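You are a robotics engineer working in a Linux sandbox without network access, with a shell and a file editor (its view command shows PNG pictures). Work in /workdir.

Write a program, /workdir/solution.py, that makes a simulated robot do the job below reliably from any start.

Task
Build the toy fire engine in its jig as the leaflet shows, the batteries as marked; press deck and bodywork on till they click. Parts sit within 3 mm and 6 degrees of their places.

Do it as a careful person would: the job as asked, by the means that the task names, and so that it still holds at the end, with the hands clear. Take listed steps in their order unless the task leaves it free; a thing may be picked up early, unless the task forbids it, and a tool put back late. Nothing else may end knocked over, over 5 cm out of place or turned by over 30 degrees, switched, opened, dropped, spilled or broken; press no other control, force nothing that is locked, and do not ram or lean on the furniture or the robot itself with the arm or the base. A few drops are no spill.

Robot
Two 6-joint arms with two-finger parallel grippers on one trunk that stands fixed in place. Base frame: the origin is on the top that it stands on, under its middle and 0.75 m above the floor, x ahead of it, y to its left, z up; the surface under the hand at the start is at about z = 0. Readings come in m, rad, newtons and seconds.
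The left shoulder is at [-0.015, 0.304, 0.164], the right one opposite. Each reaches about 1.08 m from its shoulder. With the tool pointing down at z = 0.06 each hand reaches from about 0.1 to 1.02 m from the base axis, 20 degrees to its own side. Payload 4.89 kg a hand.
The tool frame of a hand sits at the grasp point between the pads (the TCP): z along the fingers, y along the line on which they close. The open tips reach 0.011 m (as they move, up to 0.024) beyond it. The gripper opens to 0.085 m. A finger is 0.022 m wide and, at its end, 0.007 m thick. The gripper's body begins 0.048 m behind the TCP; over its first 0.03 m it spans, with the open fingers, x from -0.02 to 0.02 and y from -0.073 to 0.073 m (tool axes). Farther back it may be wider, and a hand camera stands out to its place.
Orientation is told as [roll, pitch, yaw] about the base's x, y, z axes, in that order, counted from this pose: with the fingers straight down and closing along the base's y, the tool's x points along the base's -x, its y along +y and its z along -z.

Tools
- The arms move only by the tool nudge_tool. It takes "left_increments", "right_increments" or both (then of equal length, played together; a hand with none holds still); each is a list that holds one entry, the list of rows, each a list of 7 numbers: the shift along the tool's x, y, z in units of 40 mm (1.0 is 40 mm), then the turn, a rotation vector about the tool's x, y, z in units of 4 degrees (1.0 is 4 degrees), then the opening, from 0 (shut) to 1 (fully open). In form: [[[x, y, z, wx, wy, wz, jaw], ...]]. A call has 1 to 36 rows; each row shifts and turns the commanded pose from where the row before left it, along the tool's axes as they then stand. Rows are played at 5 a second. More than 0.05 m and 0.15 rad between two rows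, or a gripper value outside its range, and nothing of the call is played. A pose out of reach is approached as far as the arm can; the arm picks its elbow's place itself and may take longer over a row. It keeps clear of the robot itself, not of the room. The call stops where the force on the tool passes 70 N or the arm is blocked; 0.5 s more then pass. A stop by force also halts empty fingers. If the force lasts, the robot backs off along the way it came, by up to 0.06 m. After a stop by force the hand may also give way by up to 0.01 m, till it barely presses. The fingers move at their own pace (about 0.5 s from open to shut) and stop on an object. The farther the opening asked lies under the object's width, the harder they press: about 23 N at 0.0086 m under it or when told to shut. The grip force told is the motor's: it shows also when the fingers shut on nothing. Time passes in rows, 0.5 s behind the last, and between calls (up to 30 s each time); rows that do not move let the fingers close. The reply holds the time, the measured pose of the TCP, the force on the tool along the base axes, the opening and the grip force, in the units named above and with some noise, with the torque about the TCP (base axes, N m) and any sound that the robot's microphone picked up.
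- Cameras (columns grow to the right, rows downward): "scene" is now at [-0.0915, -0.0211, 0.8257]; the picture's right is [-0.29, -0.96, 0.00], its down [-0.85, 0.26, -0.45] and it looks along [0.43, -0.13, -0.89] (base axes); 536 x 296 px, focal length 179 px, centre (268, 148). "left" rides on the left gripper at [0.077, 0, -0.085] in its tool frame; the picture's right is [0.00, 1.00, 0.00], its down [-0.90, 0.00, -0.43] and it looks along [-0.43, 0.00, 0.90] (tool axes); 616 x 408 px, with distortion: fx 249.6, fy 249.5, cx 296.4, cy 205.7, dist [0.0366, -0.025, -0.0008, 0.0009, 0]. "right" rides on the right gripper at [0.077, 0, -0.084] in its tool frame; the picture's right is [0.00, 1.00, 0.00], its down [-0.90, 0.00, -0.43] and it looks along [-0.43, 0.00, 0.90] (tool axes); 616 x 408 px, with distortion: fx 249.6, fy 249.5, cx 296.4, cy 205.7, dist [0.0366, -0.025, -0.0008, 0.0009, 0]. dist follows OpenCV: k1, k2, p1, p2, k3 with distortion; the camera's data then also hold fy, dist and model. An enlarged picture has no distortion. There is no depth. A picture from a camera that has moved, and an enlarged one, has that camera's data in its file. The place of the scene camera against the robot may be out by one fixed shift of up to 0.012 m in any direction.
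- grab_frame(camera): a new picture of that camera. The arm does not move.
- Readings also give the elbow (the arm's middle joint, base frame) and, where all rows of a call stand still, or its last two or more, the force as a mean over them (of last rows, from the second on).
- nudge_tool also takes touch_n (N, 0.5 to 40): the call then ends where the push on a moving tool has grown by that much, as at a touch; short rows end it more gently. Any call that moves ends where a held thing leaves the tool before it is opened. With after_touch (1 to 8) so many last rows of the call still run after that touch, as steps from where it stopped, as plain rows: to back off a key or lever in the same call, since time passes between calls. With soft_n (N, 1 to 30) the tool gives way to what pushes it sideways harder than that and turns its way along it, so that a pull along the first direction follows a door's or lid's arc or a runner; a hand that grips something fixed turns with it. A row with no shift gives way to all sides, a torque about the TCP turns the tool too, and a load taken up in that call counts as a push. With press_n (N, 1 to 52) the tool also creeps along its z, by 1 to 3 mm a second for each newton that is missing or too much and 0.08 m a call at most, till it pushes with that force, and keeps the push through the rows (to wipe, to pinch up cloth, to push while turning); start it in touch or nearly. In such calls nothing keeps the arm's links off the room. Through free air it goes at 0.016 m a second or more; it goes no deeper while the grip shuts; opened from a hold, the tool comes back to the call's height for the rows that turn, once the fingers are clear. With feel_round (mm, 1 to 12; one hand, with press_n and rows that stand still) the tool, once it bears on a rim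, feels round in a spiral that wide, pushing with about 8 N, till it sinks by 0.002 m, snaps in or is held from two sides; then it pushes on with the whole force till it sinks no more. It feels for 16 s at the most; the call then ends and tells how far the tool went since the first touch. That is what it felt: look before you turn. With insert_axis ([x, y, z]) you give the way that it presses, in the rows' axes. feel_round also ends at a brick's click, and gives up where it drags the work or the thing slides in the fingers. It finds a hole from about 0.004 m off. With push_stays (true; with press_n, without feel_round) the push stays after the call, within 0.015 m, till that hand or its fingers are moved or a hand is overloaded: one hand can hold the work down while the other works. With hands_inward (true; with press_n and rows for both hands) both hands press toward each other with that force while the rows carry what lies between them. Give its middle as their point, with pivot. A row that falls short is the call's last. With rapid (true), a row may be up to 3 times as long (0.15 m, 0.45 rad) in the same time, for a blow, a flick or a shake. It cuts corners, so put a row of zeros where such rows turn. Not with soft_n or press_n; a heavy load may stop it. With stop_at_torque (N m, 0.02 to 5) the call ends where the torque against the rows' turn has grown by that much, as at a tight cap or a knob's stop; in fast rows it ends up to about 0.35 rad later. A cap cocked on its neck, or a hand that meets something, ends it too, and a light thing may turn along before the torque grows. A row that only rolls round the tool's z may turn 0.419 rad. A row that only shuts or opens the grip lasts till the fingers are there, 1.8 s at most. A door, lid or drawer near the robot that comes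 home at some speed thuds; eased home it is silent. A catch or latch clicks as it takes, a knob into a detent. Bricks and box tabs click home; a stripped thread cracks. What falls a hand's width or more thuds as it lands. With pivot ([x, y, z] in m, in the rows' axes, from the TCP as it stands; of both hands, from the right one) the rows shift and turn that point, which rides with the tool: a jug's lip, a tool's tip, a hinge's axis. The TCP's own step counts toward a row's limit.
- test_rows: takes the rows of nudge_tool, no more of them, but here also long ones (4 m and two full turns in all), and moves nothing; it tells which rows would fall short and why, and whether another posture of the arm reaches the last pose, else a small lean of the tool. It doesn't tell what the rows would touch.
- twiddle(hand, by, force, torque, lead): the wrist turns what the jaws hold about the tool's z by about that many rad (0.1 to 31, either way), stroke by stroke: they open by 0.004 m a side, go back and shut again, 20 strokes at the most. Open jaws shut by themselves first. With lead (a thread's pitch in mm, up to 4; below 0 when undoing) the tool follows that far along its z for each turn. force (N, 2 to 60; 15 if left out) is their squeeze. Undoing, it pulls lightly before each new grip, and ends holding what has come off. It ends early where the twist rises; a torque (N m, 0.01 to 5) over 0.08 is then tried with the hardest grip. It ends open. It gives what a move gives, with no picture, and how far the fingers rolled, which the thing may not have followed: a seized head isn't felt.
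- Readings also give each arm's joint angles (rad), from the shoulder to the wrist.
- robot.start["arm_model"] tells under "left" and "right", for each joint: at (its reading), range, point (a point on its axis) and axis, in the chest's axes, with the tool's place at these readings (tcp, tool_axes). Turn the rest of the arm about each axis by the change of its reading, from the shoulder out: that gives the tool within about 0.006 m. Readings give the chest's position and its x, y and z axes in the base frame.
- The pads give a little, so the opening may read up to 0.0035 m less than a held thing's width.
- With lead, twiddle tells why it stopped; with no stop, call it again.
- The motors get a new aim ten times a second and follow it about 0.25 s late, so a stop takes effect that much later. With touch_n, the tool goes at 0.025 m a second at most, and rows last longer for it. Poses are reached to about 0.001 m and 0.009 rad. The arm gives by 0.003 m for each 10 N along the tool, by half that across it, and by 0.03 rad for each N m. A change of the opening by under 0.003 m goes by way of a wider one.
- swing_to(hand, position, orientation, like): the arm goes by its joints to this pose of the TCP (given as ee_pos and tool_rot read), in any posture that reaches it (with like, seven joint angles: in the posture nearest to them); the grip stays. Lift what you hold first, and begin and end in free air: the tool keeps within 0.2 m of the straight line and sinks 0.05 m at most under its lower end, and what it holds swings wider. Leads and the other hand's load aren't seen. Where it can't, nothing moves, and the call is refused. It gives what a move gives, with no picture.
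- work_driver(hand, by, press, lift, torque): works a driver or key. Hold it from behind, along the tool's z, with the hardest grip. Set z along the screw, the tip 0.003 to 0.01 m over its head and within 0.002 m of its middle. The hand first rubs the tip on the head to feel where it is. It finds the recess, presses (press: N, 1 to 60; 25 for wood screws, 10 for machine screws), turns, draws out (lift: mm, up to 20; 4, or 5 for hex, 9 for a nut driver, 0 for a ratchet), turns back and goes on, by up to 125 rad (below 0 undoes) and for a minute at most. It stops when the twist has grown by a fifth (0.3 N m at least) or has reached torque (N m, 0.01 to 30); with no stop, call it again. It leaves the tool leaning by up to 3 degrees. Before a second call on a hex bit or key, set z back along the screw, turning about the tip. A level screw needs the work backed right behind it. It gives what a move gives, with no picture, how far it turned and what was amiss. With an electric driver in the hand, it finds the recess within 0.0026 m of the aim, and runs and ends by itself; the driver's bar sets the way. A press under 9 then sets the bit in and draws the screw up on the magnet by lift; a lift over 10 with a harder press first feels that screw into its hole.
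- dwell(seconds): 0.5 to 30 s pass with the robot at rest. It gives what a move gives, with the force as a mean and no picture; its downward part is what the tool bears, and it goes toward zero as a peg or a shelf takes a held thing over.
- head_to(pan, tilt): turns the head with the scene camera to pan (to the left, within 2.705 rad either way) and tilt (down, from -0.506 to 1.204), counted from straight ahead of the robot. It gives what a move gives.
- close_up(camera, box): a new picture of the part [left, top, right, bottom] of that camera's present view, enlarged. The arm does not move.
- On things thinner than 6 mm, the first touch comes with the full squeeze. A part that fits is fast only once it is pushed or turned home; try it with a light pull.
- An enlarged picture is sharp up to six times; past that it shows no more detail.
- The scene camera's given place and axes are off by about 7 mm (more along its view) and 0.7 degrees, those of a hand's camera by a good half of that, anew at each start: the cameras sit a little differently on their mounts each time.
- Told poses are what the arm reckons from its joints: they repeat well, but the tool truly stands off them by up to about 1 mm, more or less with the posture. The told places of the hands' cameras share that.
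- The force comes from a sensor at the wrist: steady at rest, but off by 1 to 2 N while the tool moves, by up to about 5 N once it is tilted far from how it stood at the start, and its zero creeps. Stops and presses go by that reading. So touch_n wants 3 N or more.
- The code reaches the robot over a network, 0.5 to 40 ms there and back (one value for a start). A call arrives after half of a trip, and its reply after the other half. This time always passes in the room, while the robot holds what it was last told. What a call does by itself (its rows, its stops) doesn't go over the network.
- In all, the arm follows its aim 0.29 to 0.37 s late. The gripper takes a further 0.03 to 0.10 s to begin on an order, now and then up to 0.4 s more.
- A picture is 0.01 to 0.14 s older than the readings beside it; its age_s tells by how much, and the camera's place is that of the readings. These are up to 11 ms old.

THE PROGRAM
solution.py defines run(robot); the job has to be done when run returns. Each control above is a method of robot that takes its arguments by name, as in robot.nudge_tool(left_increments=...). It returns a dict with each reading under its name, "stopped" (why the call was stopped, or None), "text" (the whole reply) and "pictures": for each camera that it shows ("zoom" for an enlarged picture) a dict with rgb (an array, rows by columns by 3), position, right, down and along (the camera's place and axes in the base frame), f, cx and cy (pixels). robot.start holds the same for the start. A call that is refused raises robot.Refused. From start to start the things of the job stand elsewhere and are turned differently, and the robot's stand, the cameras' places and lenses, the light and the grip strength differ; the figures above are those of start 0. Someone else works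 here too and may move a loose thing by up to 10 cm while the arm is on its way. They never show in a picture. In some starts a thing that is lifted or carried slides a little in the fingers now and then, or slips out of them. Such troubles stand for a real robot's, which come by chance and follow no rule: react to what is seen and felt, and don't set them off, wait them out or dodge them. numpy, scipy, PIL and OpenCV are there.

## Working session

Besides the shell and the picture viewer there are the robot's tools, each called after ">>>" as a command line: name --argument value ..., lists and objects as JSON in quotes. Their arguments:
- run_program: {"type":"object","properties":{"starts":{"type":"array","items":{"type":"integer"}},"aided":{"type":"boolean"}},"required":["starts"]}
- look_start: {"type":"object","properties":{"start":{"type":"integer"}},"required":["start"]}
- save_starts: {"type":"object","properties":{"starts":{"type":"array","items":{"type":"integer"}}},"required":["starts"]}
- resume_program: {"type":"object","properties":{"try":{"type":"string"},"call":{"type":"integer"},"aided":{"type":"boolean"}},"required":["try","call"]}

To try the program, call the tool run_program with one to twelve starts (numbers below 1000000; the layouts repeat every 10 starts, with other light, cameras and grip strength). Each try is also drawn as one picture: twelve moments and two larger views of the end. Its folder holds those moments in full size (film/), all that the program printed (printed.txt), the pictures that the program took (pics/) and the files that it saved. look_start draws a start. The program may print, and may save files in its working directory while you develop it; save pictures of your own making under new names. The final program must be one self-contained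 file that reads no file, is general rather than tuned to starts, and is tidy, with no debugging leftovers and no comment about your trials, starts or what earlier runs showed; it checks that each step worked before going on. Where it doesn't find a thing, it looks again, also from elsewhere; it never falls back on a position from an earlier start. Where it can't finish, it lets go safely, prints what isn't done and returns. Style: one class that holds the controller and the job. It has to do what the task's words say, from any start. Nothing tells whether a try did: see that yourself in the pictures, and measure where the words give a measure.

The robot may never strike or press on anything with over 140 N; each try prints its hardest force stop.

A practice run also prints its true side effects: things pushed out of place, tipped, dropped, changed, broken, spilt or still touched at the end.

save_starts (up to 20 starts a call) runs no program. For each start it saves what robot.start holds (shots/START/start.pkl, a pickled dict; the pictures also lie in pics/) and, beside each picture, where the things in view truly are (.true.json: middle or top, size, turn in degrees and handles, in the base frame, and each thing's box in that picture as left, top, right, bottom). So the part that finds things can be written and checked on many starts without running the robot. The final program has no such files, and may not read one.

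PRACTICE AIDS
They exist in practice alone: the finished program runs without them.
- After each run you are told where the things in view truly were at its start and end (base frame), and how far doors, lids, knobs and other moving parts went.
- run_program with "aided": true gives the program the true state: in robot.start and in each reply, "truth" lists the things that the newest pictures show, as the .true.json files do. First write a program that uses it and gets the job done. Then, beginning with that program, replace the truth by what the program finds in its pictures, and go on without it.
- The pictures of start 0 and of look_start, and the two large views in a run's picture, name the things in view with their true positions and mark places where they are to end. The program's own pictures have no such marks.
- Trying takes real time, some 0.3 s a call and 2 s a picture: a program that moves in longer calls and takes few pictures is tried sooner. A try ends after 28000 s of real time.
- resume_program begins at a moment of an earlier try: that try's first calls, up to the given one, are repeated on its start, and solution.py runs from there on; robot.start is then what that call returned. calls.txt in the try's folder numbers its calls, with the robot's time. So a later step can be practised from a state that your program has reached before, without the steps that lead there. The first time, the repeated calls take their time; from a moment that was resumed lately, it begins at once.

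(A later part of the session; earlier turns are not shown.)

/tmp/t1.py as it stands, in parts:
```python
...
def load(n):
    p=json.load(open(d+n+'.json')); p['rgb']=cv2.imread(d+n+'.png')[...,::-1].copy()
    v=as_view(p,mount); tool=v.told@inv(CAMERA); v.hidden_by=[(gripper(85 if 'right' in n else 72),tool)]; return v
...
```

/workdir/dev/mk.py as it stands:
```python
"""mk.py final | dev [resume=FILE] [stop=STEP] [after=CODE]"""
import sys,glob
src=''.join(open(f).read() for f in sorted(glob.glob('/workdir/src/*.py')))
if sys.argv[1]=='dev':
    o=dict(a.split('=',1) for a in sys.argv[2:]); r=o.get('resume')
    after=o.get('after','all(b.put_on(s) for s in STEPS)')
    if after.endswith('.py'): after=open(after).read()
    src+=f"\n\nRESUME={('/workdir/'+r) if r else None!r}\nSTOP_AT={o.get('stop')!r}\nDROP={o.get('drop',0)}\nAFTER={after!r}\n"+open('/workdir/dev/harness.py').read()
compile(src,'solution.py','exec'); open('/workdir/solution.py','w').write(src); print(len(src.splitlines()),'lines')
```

>>> run_program --starts '[181,189,191,192,193,194,195,196]' --aided true

```text
start 181: the program ran to its end; ended at 336 s after 201 calls; force stops 0; side effects: none; picture: runs/039_start181/film.png
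truly, at the start (base frame, m): chassis middle [0.243, 0.03, 0.015], turned -92.0 degrees; wheel axle middle [0.407, 0.214, 0.022], turned 132.0 degrees; wheel axle middle [0.065, -0.119, 0.022], turned 117.0 degrees; wheel axle middle [0.164, -0.221, 0.022], turned -177.0 degrees; drive gearbox middle [0.365, -0.238, 0.011], turned -97.0 degrees; penlight battery middle [0.439, -0.085, 0.012], turned 2.0 degrees; penlight battery middle [0.441, -0.131, 0.012], turned 2.0 degrees; bench seat middle [0.164, -0.115, 0.017], turned -45.0 degrees; hose reel middle [0.321, -0.098, 0.01], turned -9.0 degrees; hose reel middle [0.342, -0.382, 0.01], turned 64.0 degrees; deck middle [0.171, -0.688, 0.018], turned -48.0 degrees; cab middle [0.353, -0.702, 0.029], turned 52.0 degrees; light bar middle [0.104, -0.288, 0.008], turned 31.0 degrees; tank body middle [0.365, -0.492, 0.029], turned 92.0 degrees; turntable middle [0.404, -0.345, 0.012], turned 131.0 degrees; ladder middle [0.48, -0.621, 0.006], turned -68.0 degrees
truly, at the end (base frame, m): chassis middle [0.275, -0.281, 0.037], turned -90.0 degrees; wheel axle middle [0.275, -0.238, 0.034], turned 90.0 degrees; wheel axle middle [0.276, -0.167, 0.034], turned 90.0 degrees; wheel axle middle [0.274, -0.38, 0.034], turned 90.0 degrees; drive gearbox middle [0.365, -0.238, 0.011], turned -97.0 degrees; penlight battery middle [0.439, -0.085, 0.012], turned 2.0 degrees; penlight battery middle [0.441, -0.131, 0.012], turned 2.0 degrees; bench seat middle [0.164, -0.115, 0.017], turned -45.0 degrees; hose reel middle [0.321, -0.098, 0.01], turned -9.0 degrees; hose reel middle [0.342, -0.382, 0.01], turned 64.0 degrees; deck middle [0.171, -0.688, 0.018], turned -48.0 degrees; cab middle [0.353, -0.702, 0.029],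 turned 52.0 degrees; light bar middle [0.121, -0.029, 0.008], turned -150.0 degrees; tank body middle [0.365, -0.492, 0.029], turned 92.0 degrees; turntable middle [0.404, -0.345, 0.012], turned 131.0 degrees; ladder middle [0.48, -0.621, 0.006], turned -68.0 degrees
found lightbar 65 (103.7,-287.2,0.0 y-149.3) up [0.0, -0.0, 1.0] err [0.0, -1.0, 0.0] yaw 31.0 tilt 0
pick failed lightbar 71
found chassis 105 (242.3,28.3,0.0 y-94.2) up [-0.0, -0.0, 1.0] err [1.0, -0.0, 0.0] yaw -94.0 tilt 0
carry failed chassis 114 ng left the tool; the commanded pose is 
slid rear axle 146 [-0.6, -0.6, -4.9] [-0.4, -0.0, -0.1]
Not put on: left battery, right battery, gearbox, deck, left reel, right reel, seat, tank, cab, turntable, lightbar, ladder
calls 201 t 336.1 wall 483

start 189: the program ran to its end; ended at 219 s after 135 calls; force stops 0; side effects: none; picture: runs/039_start189/film.png
truly, at the start (base frame, m): chassis middle [0.097, -0.224, 0.015], turned -150.0 degrees; wheel axle middle [0.309, -0.108, 0.022], turned 96.0 degrees; wheel axle middle [0.47, -0.197, 0.022], turned 60.0 degrees; wheel axle middle [0.23, -0.313, 0.022], turned -40.0 degrees; drive gearbox middle [0.385, -0.518, 0.011], turned -101.0 degrees; penlight battery middle [0.472, -0.393, 0.012], turned 3.0 degrees; penlight battery middle [0.475, -0.439, 0.012], turned 3.0 degrees; bench seat middle [0.511, -0.29, 0.017], turned 159.0 degrees; hose reel middle [0.149, -0.598, 0.01], turned -118.0 degrees; hose reel middle [0.345, -0.709, 0.01], turned -9.0 degrees; deck middle [0.255, -0.876, 0.018], turned -89.0 degrees; cab middle [0.446, -0.997, 0.029], turned 155.0 degrees; light bar middle [0.099, -0.734, 0.008], turned -162.0 degrees; tank body middle [0.344, -0.863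, 0.029], turned -90.0 degrees; turntable middle [0.479, -0.593, 0.012], turned -69.0 degrees; ladder middle [0.483, -0.866, 0.006], turned -145.0 degrees
truly, at the end (base frame, m): chassis middle [0.275, -0.581, 0.037], turned -90.0 degrees; wheel axle middle [0.275, -0.539, 0.034], turned -90.0 degrees; wheel axle middle [0.276, -0.467, 0.034], turned -90.0 degrees; wheel axle middle [0.274, -0.681, 0.034], turned -90.0 degrees; drive gearbox middle [0.385, -0.518, 0.011], turned -101.0 degrees; penlight battery middle [0.472, -0.393, 0.012], turned 3.0 degrees; penlight battery middle [0.475, -0.439, 0.012], turned 3.0 degrees; bench seat middle [0.511, -0.29, 0.017], turned 159.0 degrees; hose reel middle [0.345, -0.709, 0.01], turned -9.0 degrees; deck middle [0.255, -0.876, 0.018], turned -89.0 degrees; cab middle [0.446, -0.997, 0.029], turned 155.0 degrees; light bar middle [0.099, -0.734, 0.008], turned -162.0 degrees; tank body middle [0.344, -0.863, 0.029], turned -90.0 degrees; turntable middle [0.479, -0.593, 0.012], turned -69.0 degrees; ladder middle [0.483, -0.866, 0.006], turned -145.0 degrees; leaflet middle [0.629, -0.58, 0.133], turned -90.0 degrees
slid chassis 59 [-0.1, 0.0, -0.0] [-0.0, -0.0, 0.0]
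Not put on: left battery, right battery, gearbox, deck, left reel, right reel, seat, tank, cab, turntable, lightbar, ladder
calls 135 t 218.8 wall 337

start 191: the program ran to its end; ended at 409 s after 260 calls; force stops 0; side effects: none; picture: runs/039_start191/film.png
truly, at the start (base frame, m): chassis middle [0.243, 0.03, 0.015], turned -92.0 degrees; wheel axle middle [0.407, 0.214, 0.022], turned 132.0 degrees; wheel axle middle [0.065, -0.119, 0.022], turned 117.0 degrees; wheel axle middle [0.164, -0.221, 0.022], turned -177.0 degrees; drive gearbox middle [0.365, -0.238, 0.011], turned -97.0 degrees; penlight battery middle [0.439, -0.085, 0.012], turned 2.0 degrees; penlight battery middle [0.441, -0.131, 0.012], turned 2.0 degrees; bench seat middle [0.164, -0.115, 0.017], turned -45.0 degrees; hose reel middle [0.321, -0.098, 0.01], turned -9.0 degrees; hose reel middle [0.342, -0.382, 0.01], turned 64.0 degrees; deck middle [0.171, -0.688, 0.018], turned -48.0 degrees; cab middle [0.353, -0.702, 0.029], turned 52.0 degrees; light bar middle [0.104, -0.288, 0.008], turned 31.0 degrees; tank body middle [0.365, -0.492, 0.029], turned 92.0 degrees; turntable middle [0.404, -0.345, 0.012], turned 131.0 degrees; ladder middle [0.48, -0.621, 0.006], turned -68.0 degrees
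truly, at the end (base frame, m): chassis middle [0.276, -0.28, 0.037], turned -90.0 degrees; wheel axle middle [0.276, -0.238, 0.034], turned 90.0 degrees; wheel axle middle [0.276, -0.166, 0.034], turned 90.0 degrees; wheel axle middle [0.275, -0.38, 0.034], turned 90.0 degrees; drive gearbox middle [0.365, -0.238, 0.011], turned -97.0 degrees; penlight battery middle [0.439, -0.085, 0.012], turned 2.0 degrees; penlight battery middle [0.441, -0.131, 0.012], turned 2.0 degrees; bench seat middle [0.164, -0.115, 0.017], turned -45.0 degrees; hose reel middle [0.379, -0.09, 0.01], turned -13.0 degrees; hose reel middle [0.342, -0.382, 0.01], turned 64.0 degrees; deck middle [0.171, -0.688, 0.018], turned -48.0 degrees; cab middle [0.353, -0.702, 0.029], turned 52.0 degrees; light bar middle [0.12, -0.03, 0.008], turned -150.0 degrees; tank body middle [0.365, -0.492, 0.029], turned 92.0 degrees; turntable middle [0.404, -0.345, 0.012], turned 131.0 degrees; ladder middle [0.48, -0.621, 0.006], turned -68.0 degrees
found lightbar 65 (104.0,-288.0,0.0 y-149.2) up [-0.0, -0.0, 1.0] err [-0.0, -0.0, 0.0] yaw 31.0 tilt 0
pick failed lightbar 71
pick failed reel 95
found reel 107 (378.8,-89.9,0.1 y86.3) up [0.0, 0.0, 1.0] err [0.0, -0.0, 0.0] yaw -13.0 tilt 0
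pick failed reel 116
found axle 178 (446.1,248.3,0.0 y132.3) up [-0.0, 0.0, 1.0] err [-0.0, -0.0, 0.0] yaw 132.0 tilt 5
carry failed axle 187 ng left the tool; the commanded pose is 
found axle 206 (415.1,218.1,0.0 y130.0) up [-0.0, 0.0, 1.0] err [-0.0, -0.0, 0.0] yaw 130.0 tilt 14
carry failed axle 215 ng left the tool; the commanded pose is 
Not put on: left battery, right battery, gearbox, deck, left reel, right reel, seat, tank, cab, turntable, lightbar, ladder
calls 260 t 409.4 wall 597

start 192: the program ran to its end; ended at 193 s after 122 calls; force stops 0; side effects: none; picture: runs/039_start192/film.png
truly, at the start (base frame, m): chassis middle [0.112, -0.178, 0.015], turned 42.0 degrees; wheel axle middle [0.372, -0.436, 0.022], turned -143.0 degrees; wheel axle middle [0.486, -0.217, 0.022], turned -164.0 degrees; drive gearbox middle [0.419, -0.566, 0.011], turned 105.0 degrees; penlight battery middle [0.468, -0.415, 0.012], turned -8.0 degrees; penlight battery middle [0.462, -0.461, 0.012], turned -8.0 degrees; bench seat middle [0.484, -0.734, 0.017], turned 84.0 degrees; hose reel middle [0.454, -0.314, 0.01], turned -12.0 degrees; hose reel middle [0.487, -0.838, 0.01], turned 109.0 degrees; light bar middle [0.489, -0.621, 0.008], turned 113.0 degrees; tank body middle [0.274, -0.823, 0.029], turned -123.0 degrees; turntable middle [0.353, -0.685, 0.012], turned 16.0 degrees; ladder middle [0.414, -0.833, 0.006], turned -97.0 degrees; battery rest middle [0.465, -0.438, 0.004], turned -98.0 degrees; leaflet middle [0.629, -0.58, 0.133], turned -90.0 degrees; carton of wheels middle [0.64, -0.16, 0.075], turned -89.0 degrees
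truly, at the end (base frame, m): chassis middle [0.275, -0.58, 0.037], turned -90.0 degrees; wheel axle middle [0.275, -0.538, 0.034], turned 90.0 degrees; wheel axle middle [0.276, -0.68, 0.034], turned -89.0 degrees; wheel axle middle [0.275, -0.465, 0.034], turned 90.0 degrees; drive gearbox middle [0.419, -0.566, 0.011], turned 105.0 degrees; penlight battery middle [0.468, -0.415, 0.012], turned -8.0 degrees; penlight battery middle [0.462, -0.461, 0.012], turned -8.0 degrees; bench seat middle [0.484, -0.734, 0.017], turned 84.0 degrees; hose reel middle [0.454, -0.314, 0.01], turned -12.0 degrees; hose reel middle [0.487, -0.838, 0.01], turned 109.0 degrees; deck middle [0.107, -0.958, 0.018], turned 85.0 degrees; cab middle [0.353, -0.982, 0.029], turned -103.0 degrees; light bar middle [0.489, -0.621, 0.008], turned 113.0 degrees; tank body middle [0.274, -0.823, 0.029], turned -123.0 degrees; turntable middle [0.353, -0.685, 0.012], turned 16.0 degrees; ladder middle [0.414, -0.833, 0.006], turned -97.0 degrees
Not put on: left battery, right battery, gearbox, deck, left reel, right reel, seat, tank, cab, turntable, lightbar, ladder
calls 122 t 192.9 wall 352

start 193: the program ran to its end; ended at 249 s after 153 calls; force stops 0; side effects: none; picture: runs/039_start193/film.png
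truly, at the start (base frame, m): chassis middle [0.262, 0.386, 0.015], turned -82.0 degrees; wheel axle middle [0.508, 0.48, 0.022], turned 18.0 degrees; wheel axle middle [0.041, 0.25, 0.022], turned -146.0 degrees; wheel axle middle [0.061, 0.125, 0.022], turned 77.0 degrees; drive gearbox middle [0.376, 0.102, 0.011], turned -89.0 degrees; penlight battery middle [0.463, 0.204, 0.012], turned 8.0 degrees; penlight battery middle [0.469, 0.158, 0.012], turned 8.0 degrees; hose reel middle [0.555, 0.275, 0.01], turned 172.0 degrees; hose reel middle [0.521, -0.338, 0.01], turned 98.0 degrees; deck middle [0.223, -0.346, 0.018], turned -106.0 degrees; cab middle [0.479, -0.456, 0.029], turned -49.0 degrees; tank body middle [0.428, -0.225, 0.029], turned -79.0 degrees; turntable middle [0.192, -0.033, 0.012], turned -40.0 degrees; ladder middle [0.42, -0.1, 0.006], turned -169.0 degrees; carton of wheels middle [0.64, 0.44, 0.075], turned -89.0 degrees; leaflet middle [0.629, 0.02, 0.133], turned -90.0 degrees
truly, at the end (base frame, m): chassis middle [0.275, 0.02, 0.037], turned -90.0 degrees; wheel axle middle [0.275, -0.08, 0.034], turned -90.0 degrees; wheel axle middle [0.275, 0.134, 0.034], turned -90.0 degrees; wheel axle middle [0.275, 0.062, 0.034], turned 90.0 degrees; drive gearbox middle [0.376, 0.102, 0.011], turned -89.0 degrees; penlight battery middle [0.463, 0.204, 0.012], turned 8.0 degrees; penlight battery middle [0.469, 0.158, 0.012], turned 8.0 degrees; bench seat middle [0.085, 0.026, 0.017], turned -8.0 degrees; hose reel middle [0.456, 0.258, 0.01], turned 172.0 degrees; hose reel middle [0.521, -0.338, 0.01], turned 98.0 degrees; deck middle [0.223, -0.346, 0.018], turned -106.0 degrees; cab middle [0.479, -0.456, 0.029], turned -49.0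 degrees; light bar middle [0.29, -0.167, 0.008], turned -95.0 degrees; tank body middle [0.428, -0.225, 0.029], turned -79.0 degrees; turntable middle [0.192, -0.033, 0.012], turned -40.0 degrees; ladder middle [0.42, -0.1, 0.006], turned -169.0 degrees
slid chassis 75 [-0.3, 0.2, 0.0] [0.0, 0.0, 0.0]
slid rear axle 96 [0.4, 0.8, -5.2] [0.4, -0.0, 0.3]
Not put on: left battery, right battery, gearbox, deck, left reel, right reel, seat, tank, cab, turntable, lightbar, ladder
calls 153 t 248.5 wall 381

start 194: the program ran to its end; ended at 200 s after 124 calls; force stops 0; side effects: none; picture: runs/039_start194/film.png
truly, at the start (base frame, m): chassis middle [0.178, 0.112, 0.015], turned 78.0 degrees; wheel axle middle [0.259, 0.176, 0.022], turned -12.0 degrees; wheel axle middle [0.453, 0.227, 0.022], turned -55.0 degrees; wheel axle middle [0.374, -0.092, 0.022], turned 177.0 degrees; drive gearbox middle [0.16, -0.119, 0.011], turned 85.0 degrees; penlight battery middle [0.46, -0.107, 0.012], turned -6.0 degrees; penlight battery middle [0.455, -0.153, 0.012], turned -6.0 degrees; bench seat middle [0.468, -0.616, 0.017], turned 167.0 degrees; hose reel middle [0.21, -0.262, 0.01], turned -176.0 degrees; hose reel middle [0.46, 0.018, 0.01], turned 165.0 degrees; deck middle [0.354, -0.63, 0.018], turned -84.0 degrees; cab middle [0.413, -0.356, 0.029], turned 37.0 degrees; light bar middle [0.384, -0.273, 0.008], turned -99.0 degrees; tank body middle [0.087, -0.622, 0.029], turned 111.0 degrees; turntable middle [0.446, -0.713, 0.012], turned -110.0 degrees; ladder middle [0.488, -0.383, 0.006], turned -90.0 degrees
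truly, at the end (base frame, m): chassis middle [0.275, -0.28, 0.037], turned -90.0 degrees; wheel axle middle [0.275, -0.238, 0.034], turned -89.0 degrees; wheel axle middle [0.276, -0.166, 0.034], turned -90.0 degrees; wheel axle middle [0.276, -0.38, 0.034], turned 91.0 degrees; drive gearbox middle [0.16, -0.119, 0.011], turned 85.0 degrees; penlight battery middle [0.46, -0.107, 0.012], turned -6.0 degrees; penlight battery middle [0.455, -0.153, 0.012], turned -6.0 degrees; bench seat middle [0.468, -0.616, 0.017], turned 167.0 degrees; hose reel middle [0.21, -0.262, 0.01], turned -176.0 degrees; hose reel middle [0.46, 0.018, 0.01], turned 165.0 degrees; deck middle [0.354, -0.63, 0.018], turned -84.0 degrees; cab middle [0.413, -0.356, 0.029], turned 37.0 degrees; light bar middle [0.384, -0.273, 0.008], turned -99.0 degrees; tank body middle [0.087, -0.622, 0.029], turned 111.0 degrees; turntable middle [0.446, -0.713, 0.012], turned -110.0 degrees; ladder middle [0.488, -0.383, 0.006], turned -90.0 degrees
Not put on: left battery, right battery, gearbox, deck, left reel, right reel, seat, tank, cab, turntable, lightbar, ladder
calls 124 t 199.7 wall 302

start 195: the program ran to its end; ended at 237 s after 141 calls; force stops 0; side effects: none; picture: runs/039_start195/film.png
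truly, at the start (base frame, m): chassis middle [0.21, 0.343, 0.015], turned 70.0 degrees; wheel axle middle [0.343, 0.608, 0.024], turned -149.0 degrees; wheel axle middle [0.461, 0.58, 0.022], turned -89.0 degrees; wheel axle middle [0.404, 0.414, 0.024], turned 6.0 degrees; drive gearbox middle [0.349, 0.257, 0.011], turned 109.0 degrees; penlight battery middle [0.433, 0.257, 0.012], turned -5.0 degrees; penlight battery middle [0.429, 0.211, 0.012], turned -5.0 degrees; bench seat middle [0.381, 0.087, 0.017], turned 38.0 degrees; hose reel middle [0.434, 0.013, 0.01], turned -74.0 degrees; hose reel middle [0.202, -0.033, 0.01], turned -51.0 degrees; deck middle [0.129, -0.143, 0.018], turned -93.0 degrees; cab middle [0.293, -0.369, 0.029], turned -83.0 degrees; light bar middle [0.188, 0.176, 0.008], turned 83.0 degrees; tank body middle [0.289, -0.166, 0.029], turned -118.0 degrees; turntable middle [0.51, -0.176, 0.012], turned 180.0 degrees; ladder middle [0.41, -0.137, 0.006], turned -72.0 degrees
truly, at the end (base frame, m): chassis middle [0.274, 0.121, 0.037], turned -90.0 degrees; wheel axle middle [0.274, 0.163, 0.034], turned 90.0 degrees; wheel axle middle [0.275, 0.021, 0.034], turned 90.0 degrees; wheel axle middle [0.275, 0.235, 0.034], turned 90.0 degrees; drive gearbox middle [0.349, 0.257, 0.011], turned 109.0 degrees; penlight battery middle [0.433, 0.257, 0.012], turned -5.0 degrees; penlight battery middle [0.429, 0.211, 0.012], turned -5.0 degrees; bench seat middle [0.381, 0.087, 0.017], turned 38.0 degrees; hose reel middle [0.434, 0.013, 0.01], turned -74.0 degrees; hose reel middle [0.202, -0.033, 0.01], turned -51.0 degrees; deck middle [0.129, -0.143, 0.018], turned -93.0 degrees; cab middle [0.293, -0.369, 0.029], turned -83.0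 degrees; light bar middle [0.188, 0.176, 0.008], turned 83.0 degrees; tank body middle [0.289, -0.166, 0.029], turned -118.0 degrees; turntable middle [0.51, -0.176, 0.012], turned 180.0 degrees; ladder middle [0.41, -0.137, 0.006], turned -72.0 degrees
slid front axle 128 [1.1, -0.6, 0.0] [-0.0, -0.0, 0.0]
Not put on: left battery, right battery, gearbox, deck, left reel, right reel, seat, tank, cab, turntable, lightbar, ladder
calls 141 t 236.6 wall 329

start 196: the program ran to its end; ended at 262 s after 163 calls; force stops 0; side effects: none; picture: runs/039_start196/film.png
truly, at the start (base frame, m): chassis middle [0.164, -0.119, 0.015], turned 68.0 degrees; wheel axle middle [0.488, 0.113, 0.022], turned 67.0 degrees; wheel axle middle [0.22, 0.107, 0.022], turned 79.0 degrees; wheel axle middle [0.461, -0.002, 0.022], turned 170.0 degrees; drive gearbox middle [0.355, -0.168, 0.011], turned -82.0 degrees; penlight battery middle [0.467, -0.139, 0.012], turned -3.0 degrees; penlight battery middle [0.465, -0.185, 0.012], turned -3.0 degrees; bench seat middle [0.459, -0.37, 0.017], turned -60.0 degrees; hose reel middle [0.401, -0.331, 0.01], turned -103.0 degrees; hose reel middle [0.342, -0.305, 0.01], turned -19.0 degrees; deck middle [0.252, -0.614, 0.018], turned 86.0 degrees; cab middle [0.148, -0.607, 0.029], turned 67.0 degrees; light bar middle [0.48, -0.46, 0.008], turned -131.0 degrees; tank body middle [0.381, -0.585, 0.029], turned 47.0 degrees; turntable middle [0.408, -0.459, 0.012], turned 139.0 degrees; ladder middle [0.191, -0.378, 0.006], turned 84.0 degrees
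truly, at the end (base frame, m): chassis middle [0.275, -0.28, 0.037], turned -90.0 degrees; wheel axle middle [0.276, -0.166, 0.034], turned 90.0 degrees; wheel axle middle [0.275, -0.238, 0.034], turned 90.0 degrees; wheel axle middle [0.275, -0.379, 0.034], turned 90.0 degrees; drive gearbox middle [0.355, -0.168, 0.011], turned -82.0 degrees; penlight battery middle [0.467, -0.139, 0.012], turned -3.0 degrees; penlight battery middle [0.465, -0.185, 0.012], turned -3.0 degrees; bench seat middle [0.459, -0.37, 0.017], turned -60.0 degrees; hose reel middle [0.401, -0.331, 0.01], turned -103.0 degrees; hose reel middle [0.342, -0.305, 0.01], turned -19.0 degrees; deck middle [0.252, -0.614, 0.018], turned 86.0 degrees; cab middle [0.148, -0.607, 0.029], turned 67.0 degrees; light bar middle [0.48, -0.46, 0.008], turned -131.0 degrees; tank body middle [0.381, -0.585, 0.029], turned 47.0 degrees; turntable middle [0.408, -0.459, 0.012], turned 139.0 degrees; ladder middle [0.409, -0.703, 0.006], turned 60.0 degrees
slid chassis 59 [0.1, -0.2, -2.9] [-0.0, -1.5, -0.0]
found axle 131 (403.2,-102.9,0.0 y-23.2) up [0.0, 0.0, 1.0] err [-0.0, -0.0, 0.0] yaw 157.0 tilt 2
carry failed axle 140 ng left the tool; the commanded pose is 
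Not put on: left battery, right battery, gearbox, deck, left reel, right reel, seat, tank, cab, turntable, lightbar, ladder
calls 163 t 261.7 wall 428
```

```bash
cd /workdir && grep -h "TRUE held axle" runs/039_*/log.txt | awk '{print $4}' | tr -d '[,' | tr '\n' ' '; echo; sed -n '/^[0-9]* close_up/h;/pick failed lightbar 71/q;p' runs/039_start191/log.txt | awk '/== prepare/,0' | grep -v "nudge\|close_up\|grab_frame" | cut -c1-160; grep -A12 "PICK lightbar" runs/039_start191/log.txt | head -14 | cut -c1-200
```

```text
-0.1 0.0 -0.0 -0.5 0.8 -0.1 0.2 -0.2 -0.3 -0.4 -0.4 -0.7 -0.8 -0.7 0.1 -0.2 -1.0 -0.7 0.5 0.1 0.9 -0.1 -0.4 -0.4 
== prepare (call 35, t 43, wall 110)
  PICK lightbar left cost 5.9 lean 20 room 5.0 at (102.6,-288.8,-0.0 y29.6) goal (120.0,-30.0,0.0 y30.0) tilt 0 w 44
   fit 39 engine d [1.1, 0.2, -1.5] [-0.3, 0.2, -0.1] q 0.61
   fit 42 engine d [-0.1, 0.9, -1.6] [-0.1, 0.1, 0.3] q 0.61
   fit 45 engine d [0.2, 1.1, -2.0] [-0.6, 0.4, -0.1] q 0.58
   fit 48 engine d [-0.5, -0.3, -1.3] [-0.2, -0.2, -0.2] q 0.62
   fit 51 engine d [0.1, 0.8, -1.9] [0.1, 0.1, -0.1] q 0.62
  calibrate left True [-1.2, 2.9, -1.1] [-0.13, -0.2, -0.13] (274.8,-280.5,0.0 y-90.0)
   rec 54 lightbar (102.6,-288.8,-0.0 y29.6) -> (112.2,-282.7,-0.0 y30.9) q 0.23
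   TRUE loose lightbar [1.6, -0.0, 0.4] yaw 1.4 tilt 0
  identify lightbar ['(104.2,-288.0,-0.0 y31.3)']
found lightbar 65 (104.0,-288.0,0.0 y-149.2) up [-0.0, -0.0, 1.0] err [-0.0, -0.0, 0.0] yaw 31.0 tilt 0
  PICK lightbar left cost 5.9 lean 20 room 5.0 at (102.6,-288.8,-0.0 y29.6) goal (120.0,-30.0,0.0 y30.0) tilt 0 w 44
36 t72.1 nudge r 31  (-250.3,-703.2,357.9 y-137.6) F [0.1, 0.8, -0.5] w85.1 g0 
38 t80.0 nudge l 36  (307.8,-179.8,170.6 y0.0) F [0.7, -1.3, 1.5] w85.1 g0 
39 close_up left
   fit 39 engine d [1.1, 0.2, -1.5] [-0.3, 0.2, -0.1] q 0.61
41 t82.1 nudge l 7  (290.5,-326.2,184.3 y-0.7) F [0.5, -2.0, 1.1] w85.1 g0 
42 close_up left
   fit 42 engine d [-0.1, 0.9, -1.6] [-0.1, 0.1, 0.3] q 0.61
44 t84.0 nudge l 6  (285.5,-208.3,157.8 y-1.8) F [0.3, -1.5, 1.2] w85.1 g0 
45 close_up left
   fit 45 engine d [0.2, 1.1, -2.0] [-0.6, 0.4, -0.1] q 0.58
47 t88.4 nudge l 18  (279.0,-248.2,170.4 y83.1) F [-0.2, -1.1, 0.2] w85.1 g0 
48 close_up left
--
```

```bash
cd /workdir && cp -r src src_bak11 && python dev/mk.py dev resume=runs/037_start200/state_035.pkl "stop=left reel" 'after=b.aim={h:b.tool(h) for h in SIDE}; b.jaw["right"]=72; b.prepare(); all(b.put_on(s) for s in STEPS)' && grep -n "self.lens" src/*.py | head -3; python - <<'E'
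import pickle,sys
sys.path.insert(0,'/workdir')
d=pickle.load(open('/workdir/runs/037_start200/state_035.pkl','rb')); print(list(d), d['lens'].keys())
E
```

```text
2101 lines
src/f_job.py:42:        self.lens = robot.start.get('pictures')
src/f_job.py:199:        whole = self.lens[hand]
['lens', 'aim', 'jaw', 'snaps', 'pops', 'clicked', 'mount', 'active', 'jig', 'jig_for', 'built', 'loose', 'fixed', 'vacant', 'bumps', 'plus_forward', 'step', 't0', 'last_stop', 'verbose'] dict_keys(['scene', 'right', 'left'])
```

>>> resume_program --try "036_start200" --call 37 --aided true

```text
start 200: the program ran to its end; ended at 382 s after 213 calls; force stops 0; side effects: none; picture: runs/040_start200/film.png
truly, at the start (base frame, m): chassis middle [0.155, 0.008, 0.015], turned 69.0 degrees; wheel axle middle [0.243, 0.228, 0.022], turned -3.0 degrees; wheel axle middle [0.35, 0.201, 0.022], turned -94.0 degrees; wheel axle middle [0.387, -0.299, 0.022], turned 50.0 degrees; drive gearbox middle [0.09, -0.241, 0.011], turned -31.0 degrees; penlight battery middle [0.448, -0.112, 0.012], turned 1.0 degrees; penlight battery middle [0.449, -0.159, 0.012], turned 1.0 degrees; bench seat middle [0.425, -0.447, 0.017], turned 2.0 degrees; hose reel middle [0.467, -0.288, 0.01], turned -73.0 degrees; hose reel middle [0.283, -0.052, 0.01], turned 94.0 degrees; deck middle [0.154, -0.565, 0.018], turned -4.0 degrees; cab middle [0.395, -0.755, 0.029], turned 7.0 degrees; light bar middle [0.515, -0.542, 0.008], turned -149.0 degrees; tank body middle [0.366, -0.592, 0.029], turned 88.0 degrees; turntable middle [0.456, -0.381, 0.012], turned -90.0 degrees; ladder middle [0.45, -0.59, 0.006], turned -98.0 degrees
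truly, at the end (base frame, m): chassis middle [0.275, -0.28, 0.037], turned -90.0 degrees; wheel axle middle [0.275, -0.38, 0.034], turned -90.0 degrees; wheel axle middle [0.275, -0.238, 0.034], turned -90.0 degrees; wheel axle middle [0.276, -0.166, 0.034], turned 90.0 degrees; penlight battery middle [0.29, -0.202, 0.033], turned -90.0 degrees; penlight battery middle [0.26, -0.202, 0.033], turned 90.0 degrees; bench seat middle [0.425, -0.447, 0.017], turned 2.0 degrees; hose reel middle [0.467, -0.288, 0.01], turned -73.0 degrees; hose reel middle [0.283, -0.052, 0.01], turned 94.0 degrees; deck middle [0.275, -0.283, 0.049], turned -90.0 degrees; light bar middle [0.515, -0.542, 0.008], turned -149.0 degrees; tank body middle [0.366, -0.592, 0.029], turned 88.0 degrees; turntable middle [0.456, -0.381, 0.012], turned -90.0 degrees; ladder middle [0.45, -0.59, 0.006], turned -98.0 degrees; battery rest middle [0.448, -0.135, 0.004], turned -89.0 degrees; leaflet middle [0.617, -0.271, 0.133], turned -88.0 degrees
pick failed deck 38
calls 248 t 382.1 wall 438
```

```bash
cd /workdir && grep -v "nudge\|close_up" runs/040_start200/log.txt | head -32 | cut -c1-150; python dev/mk.py dev
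```

```text
== prepare (call 35, t 69, wall 0)
  PICK deck right cost 3.2 lean 20 room 6.0 at (150.9,-565.3,0.0 y-3.9) goal (192.0,-702.0,0.0 y-60.0) tilt 0 w 56
   rec 38 deck (150.9,-565.3,0.0 y-3.9) -> (155.9,-562.0,0.1 y-3.8) q 0.38
   rec 38 deck (174.9,-567.0,0.0 y-3.9) -> (160.5,-562.3,0.1 y-3.8) q 0.33
   rec 38 deck (127.0,-563.7,0.0 y-3.9) -> (116.3,-559.4,0.1 y176.2) q 0.39
   rec 38 deck (198.8,-568.6,0.0 y-3.9) -> (211.2,-565.7,0.1 y-3.8) q 0.34
   rec 38 deck (103.0,-562.0,0.0 y-3.9) -> (96.3,-558.0,0.1 y-3.8) q 0.55
   rec 38 deck (222.7,-570.3,0.0 y-3.9) -> (216.9,-566.1,0.1 y-3.8) q 0.33
   rec 38 deck (79.1,-560.4,0.0 y-3.9) -> (91.2,-557.7,0.1 y-3.8) q 0.53
   rec 38 deck (246.7,-571.9,0.0 y-3.9) -> (238.6,-567.6,0.0 y-3.9) q 0.31
   rec 38 deck (55.1,-558.7,0.0 y-3.9) -> (57.4,-555.4,0.1 y176.2) q 0.51
   TRUE loose deck [-1.3, 0.1, 0.4] yaw -0.2 tilt 0
pick failed deck 38
  PICK deck right cost 5.2 lean 30 room 6.0 at (96.3,-558.0,0.1 y-3.8) goal (192.0,-702.0,0.0 y-60.0) tilt 0 w 56
   rec 41 deck (96.3,-558.0,0.1 y-3.8) -> (95.3,-557.8,0.3 y-3.9) q 0.61
   rec 41 deck (120.3,-559.6,0.1 y-3.8) -> (109.2,-558.7,0.2 y-3.9) q 0.46
   rec 41 deck (72.4,-556.4,0.1 y-3.8) -> (85.5,-557.1,0.2 y-3.9) q 0.48
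   rec 41 deck (144.2,-561.2,0.1 y-3.8) -> (142.1,-561.0,0.2 y-3.9) q 0.44
   rec 41 deck (48.4,-554.8,0.1 y-3.8) -> (39.5,-554.0,0.2 y-3.8) q 0.32
   rec 41 deck (168.2,-562.8,0.1 y-3.8) -> (158.0,-562.0,0.2 y-3.9) q 0.39
   rec 41 deck (24.5,-553.2,0.1 y-3.8) -> (35.1,-553.7,0.2 y-3.8) q 0.33
   rec 41 deck (192.1,-564.4,0.1 y-3.8) -> (194.4,-564.5,0.2 y-3.9) q 0.33
   rec 41 deck (0.5,-551.6,0.1 y-3.8) -> (12.2,-552.2,0.2 y-3.8) q 0.27
   TRUE loose deck [-0.3, -0.0, 0.2] yaw -0.1 tilt 0
== chassis (call 51, t 102, wall 62)
  PICK chassis right cost 0.9 lean 0 room 6.0 at (155.1,8.8,-0.0 y69.5) goal (275.3,-279.9,22.0 y-90.0) tilt 0 w 56
   rec 54 chassis (155.1,8.8,-0.0 y69.5) -> (155.6,8.6,-0.2 y69.5) q 0.54
   rec 54 chassis (163.5,31.2,-0.0 y69.5) -> (162.6,27.2,-0.1 y69.4) q 0.30
   rec 54 chassis (146.7,-13.7,-0.0 y69.5) -> (149.6,-7.6,-0.1 y69.5) q 0.37
   rec 54 chassis (172.0,53.7,-0.0 y69.5) -> (176.0,63.0,0.0 y-110.5) q 0.32
   rec 54 chassis (138.3,-36.2,-0.0 y69.5) -> (137.1,-41.0,0.2 y69.4) q 0.33
   rec 54 chassis (180.4,76.2,-0.0 y69.5) -> (179.6,72.4,-0.0 y-110.5) q 0.26
2101 lines
```

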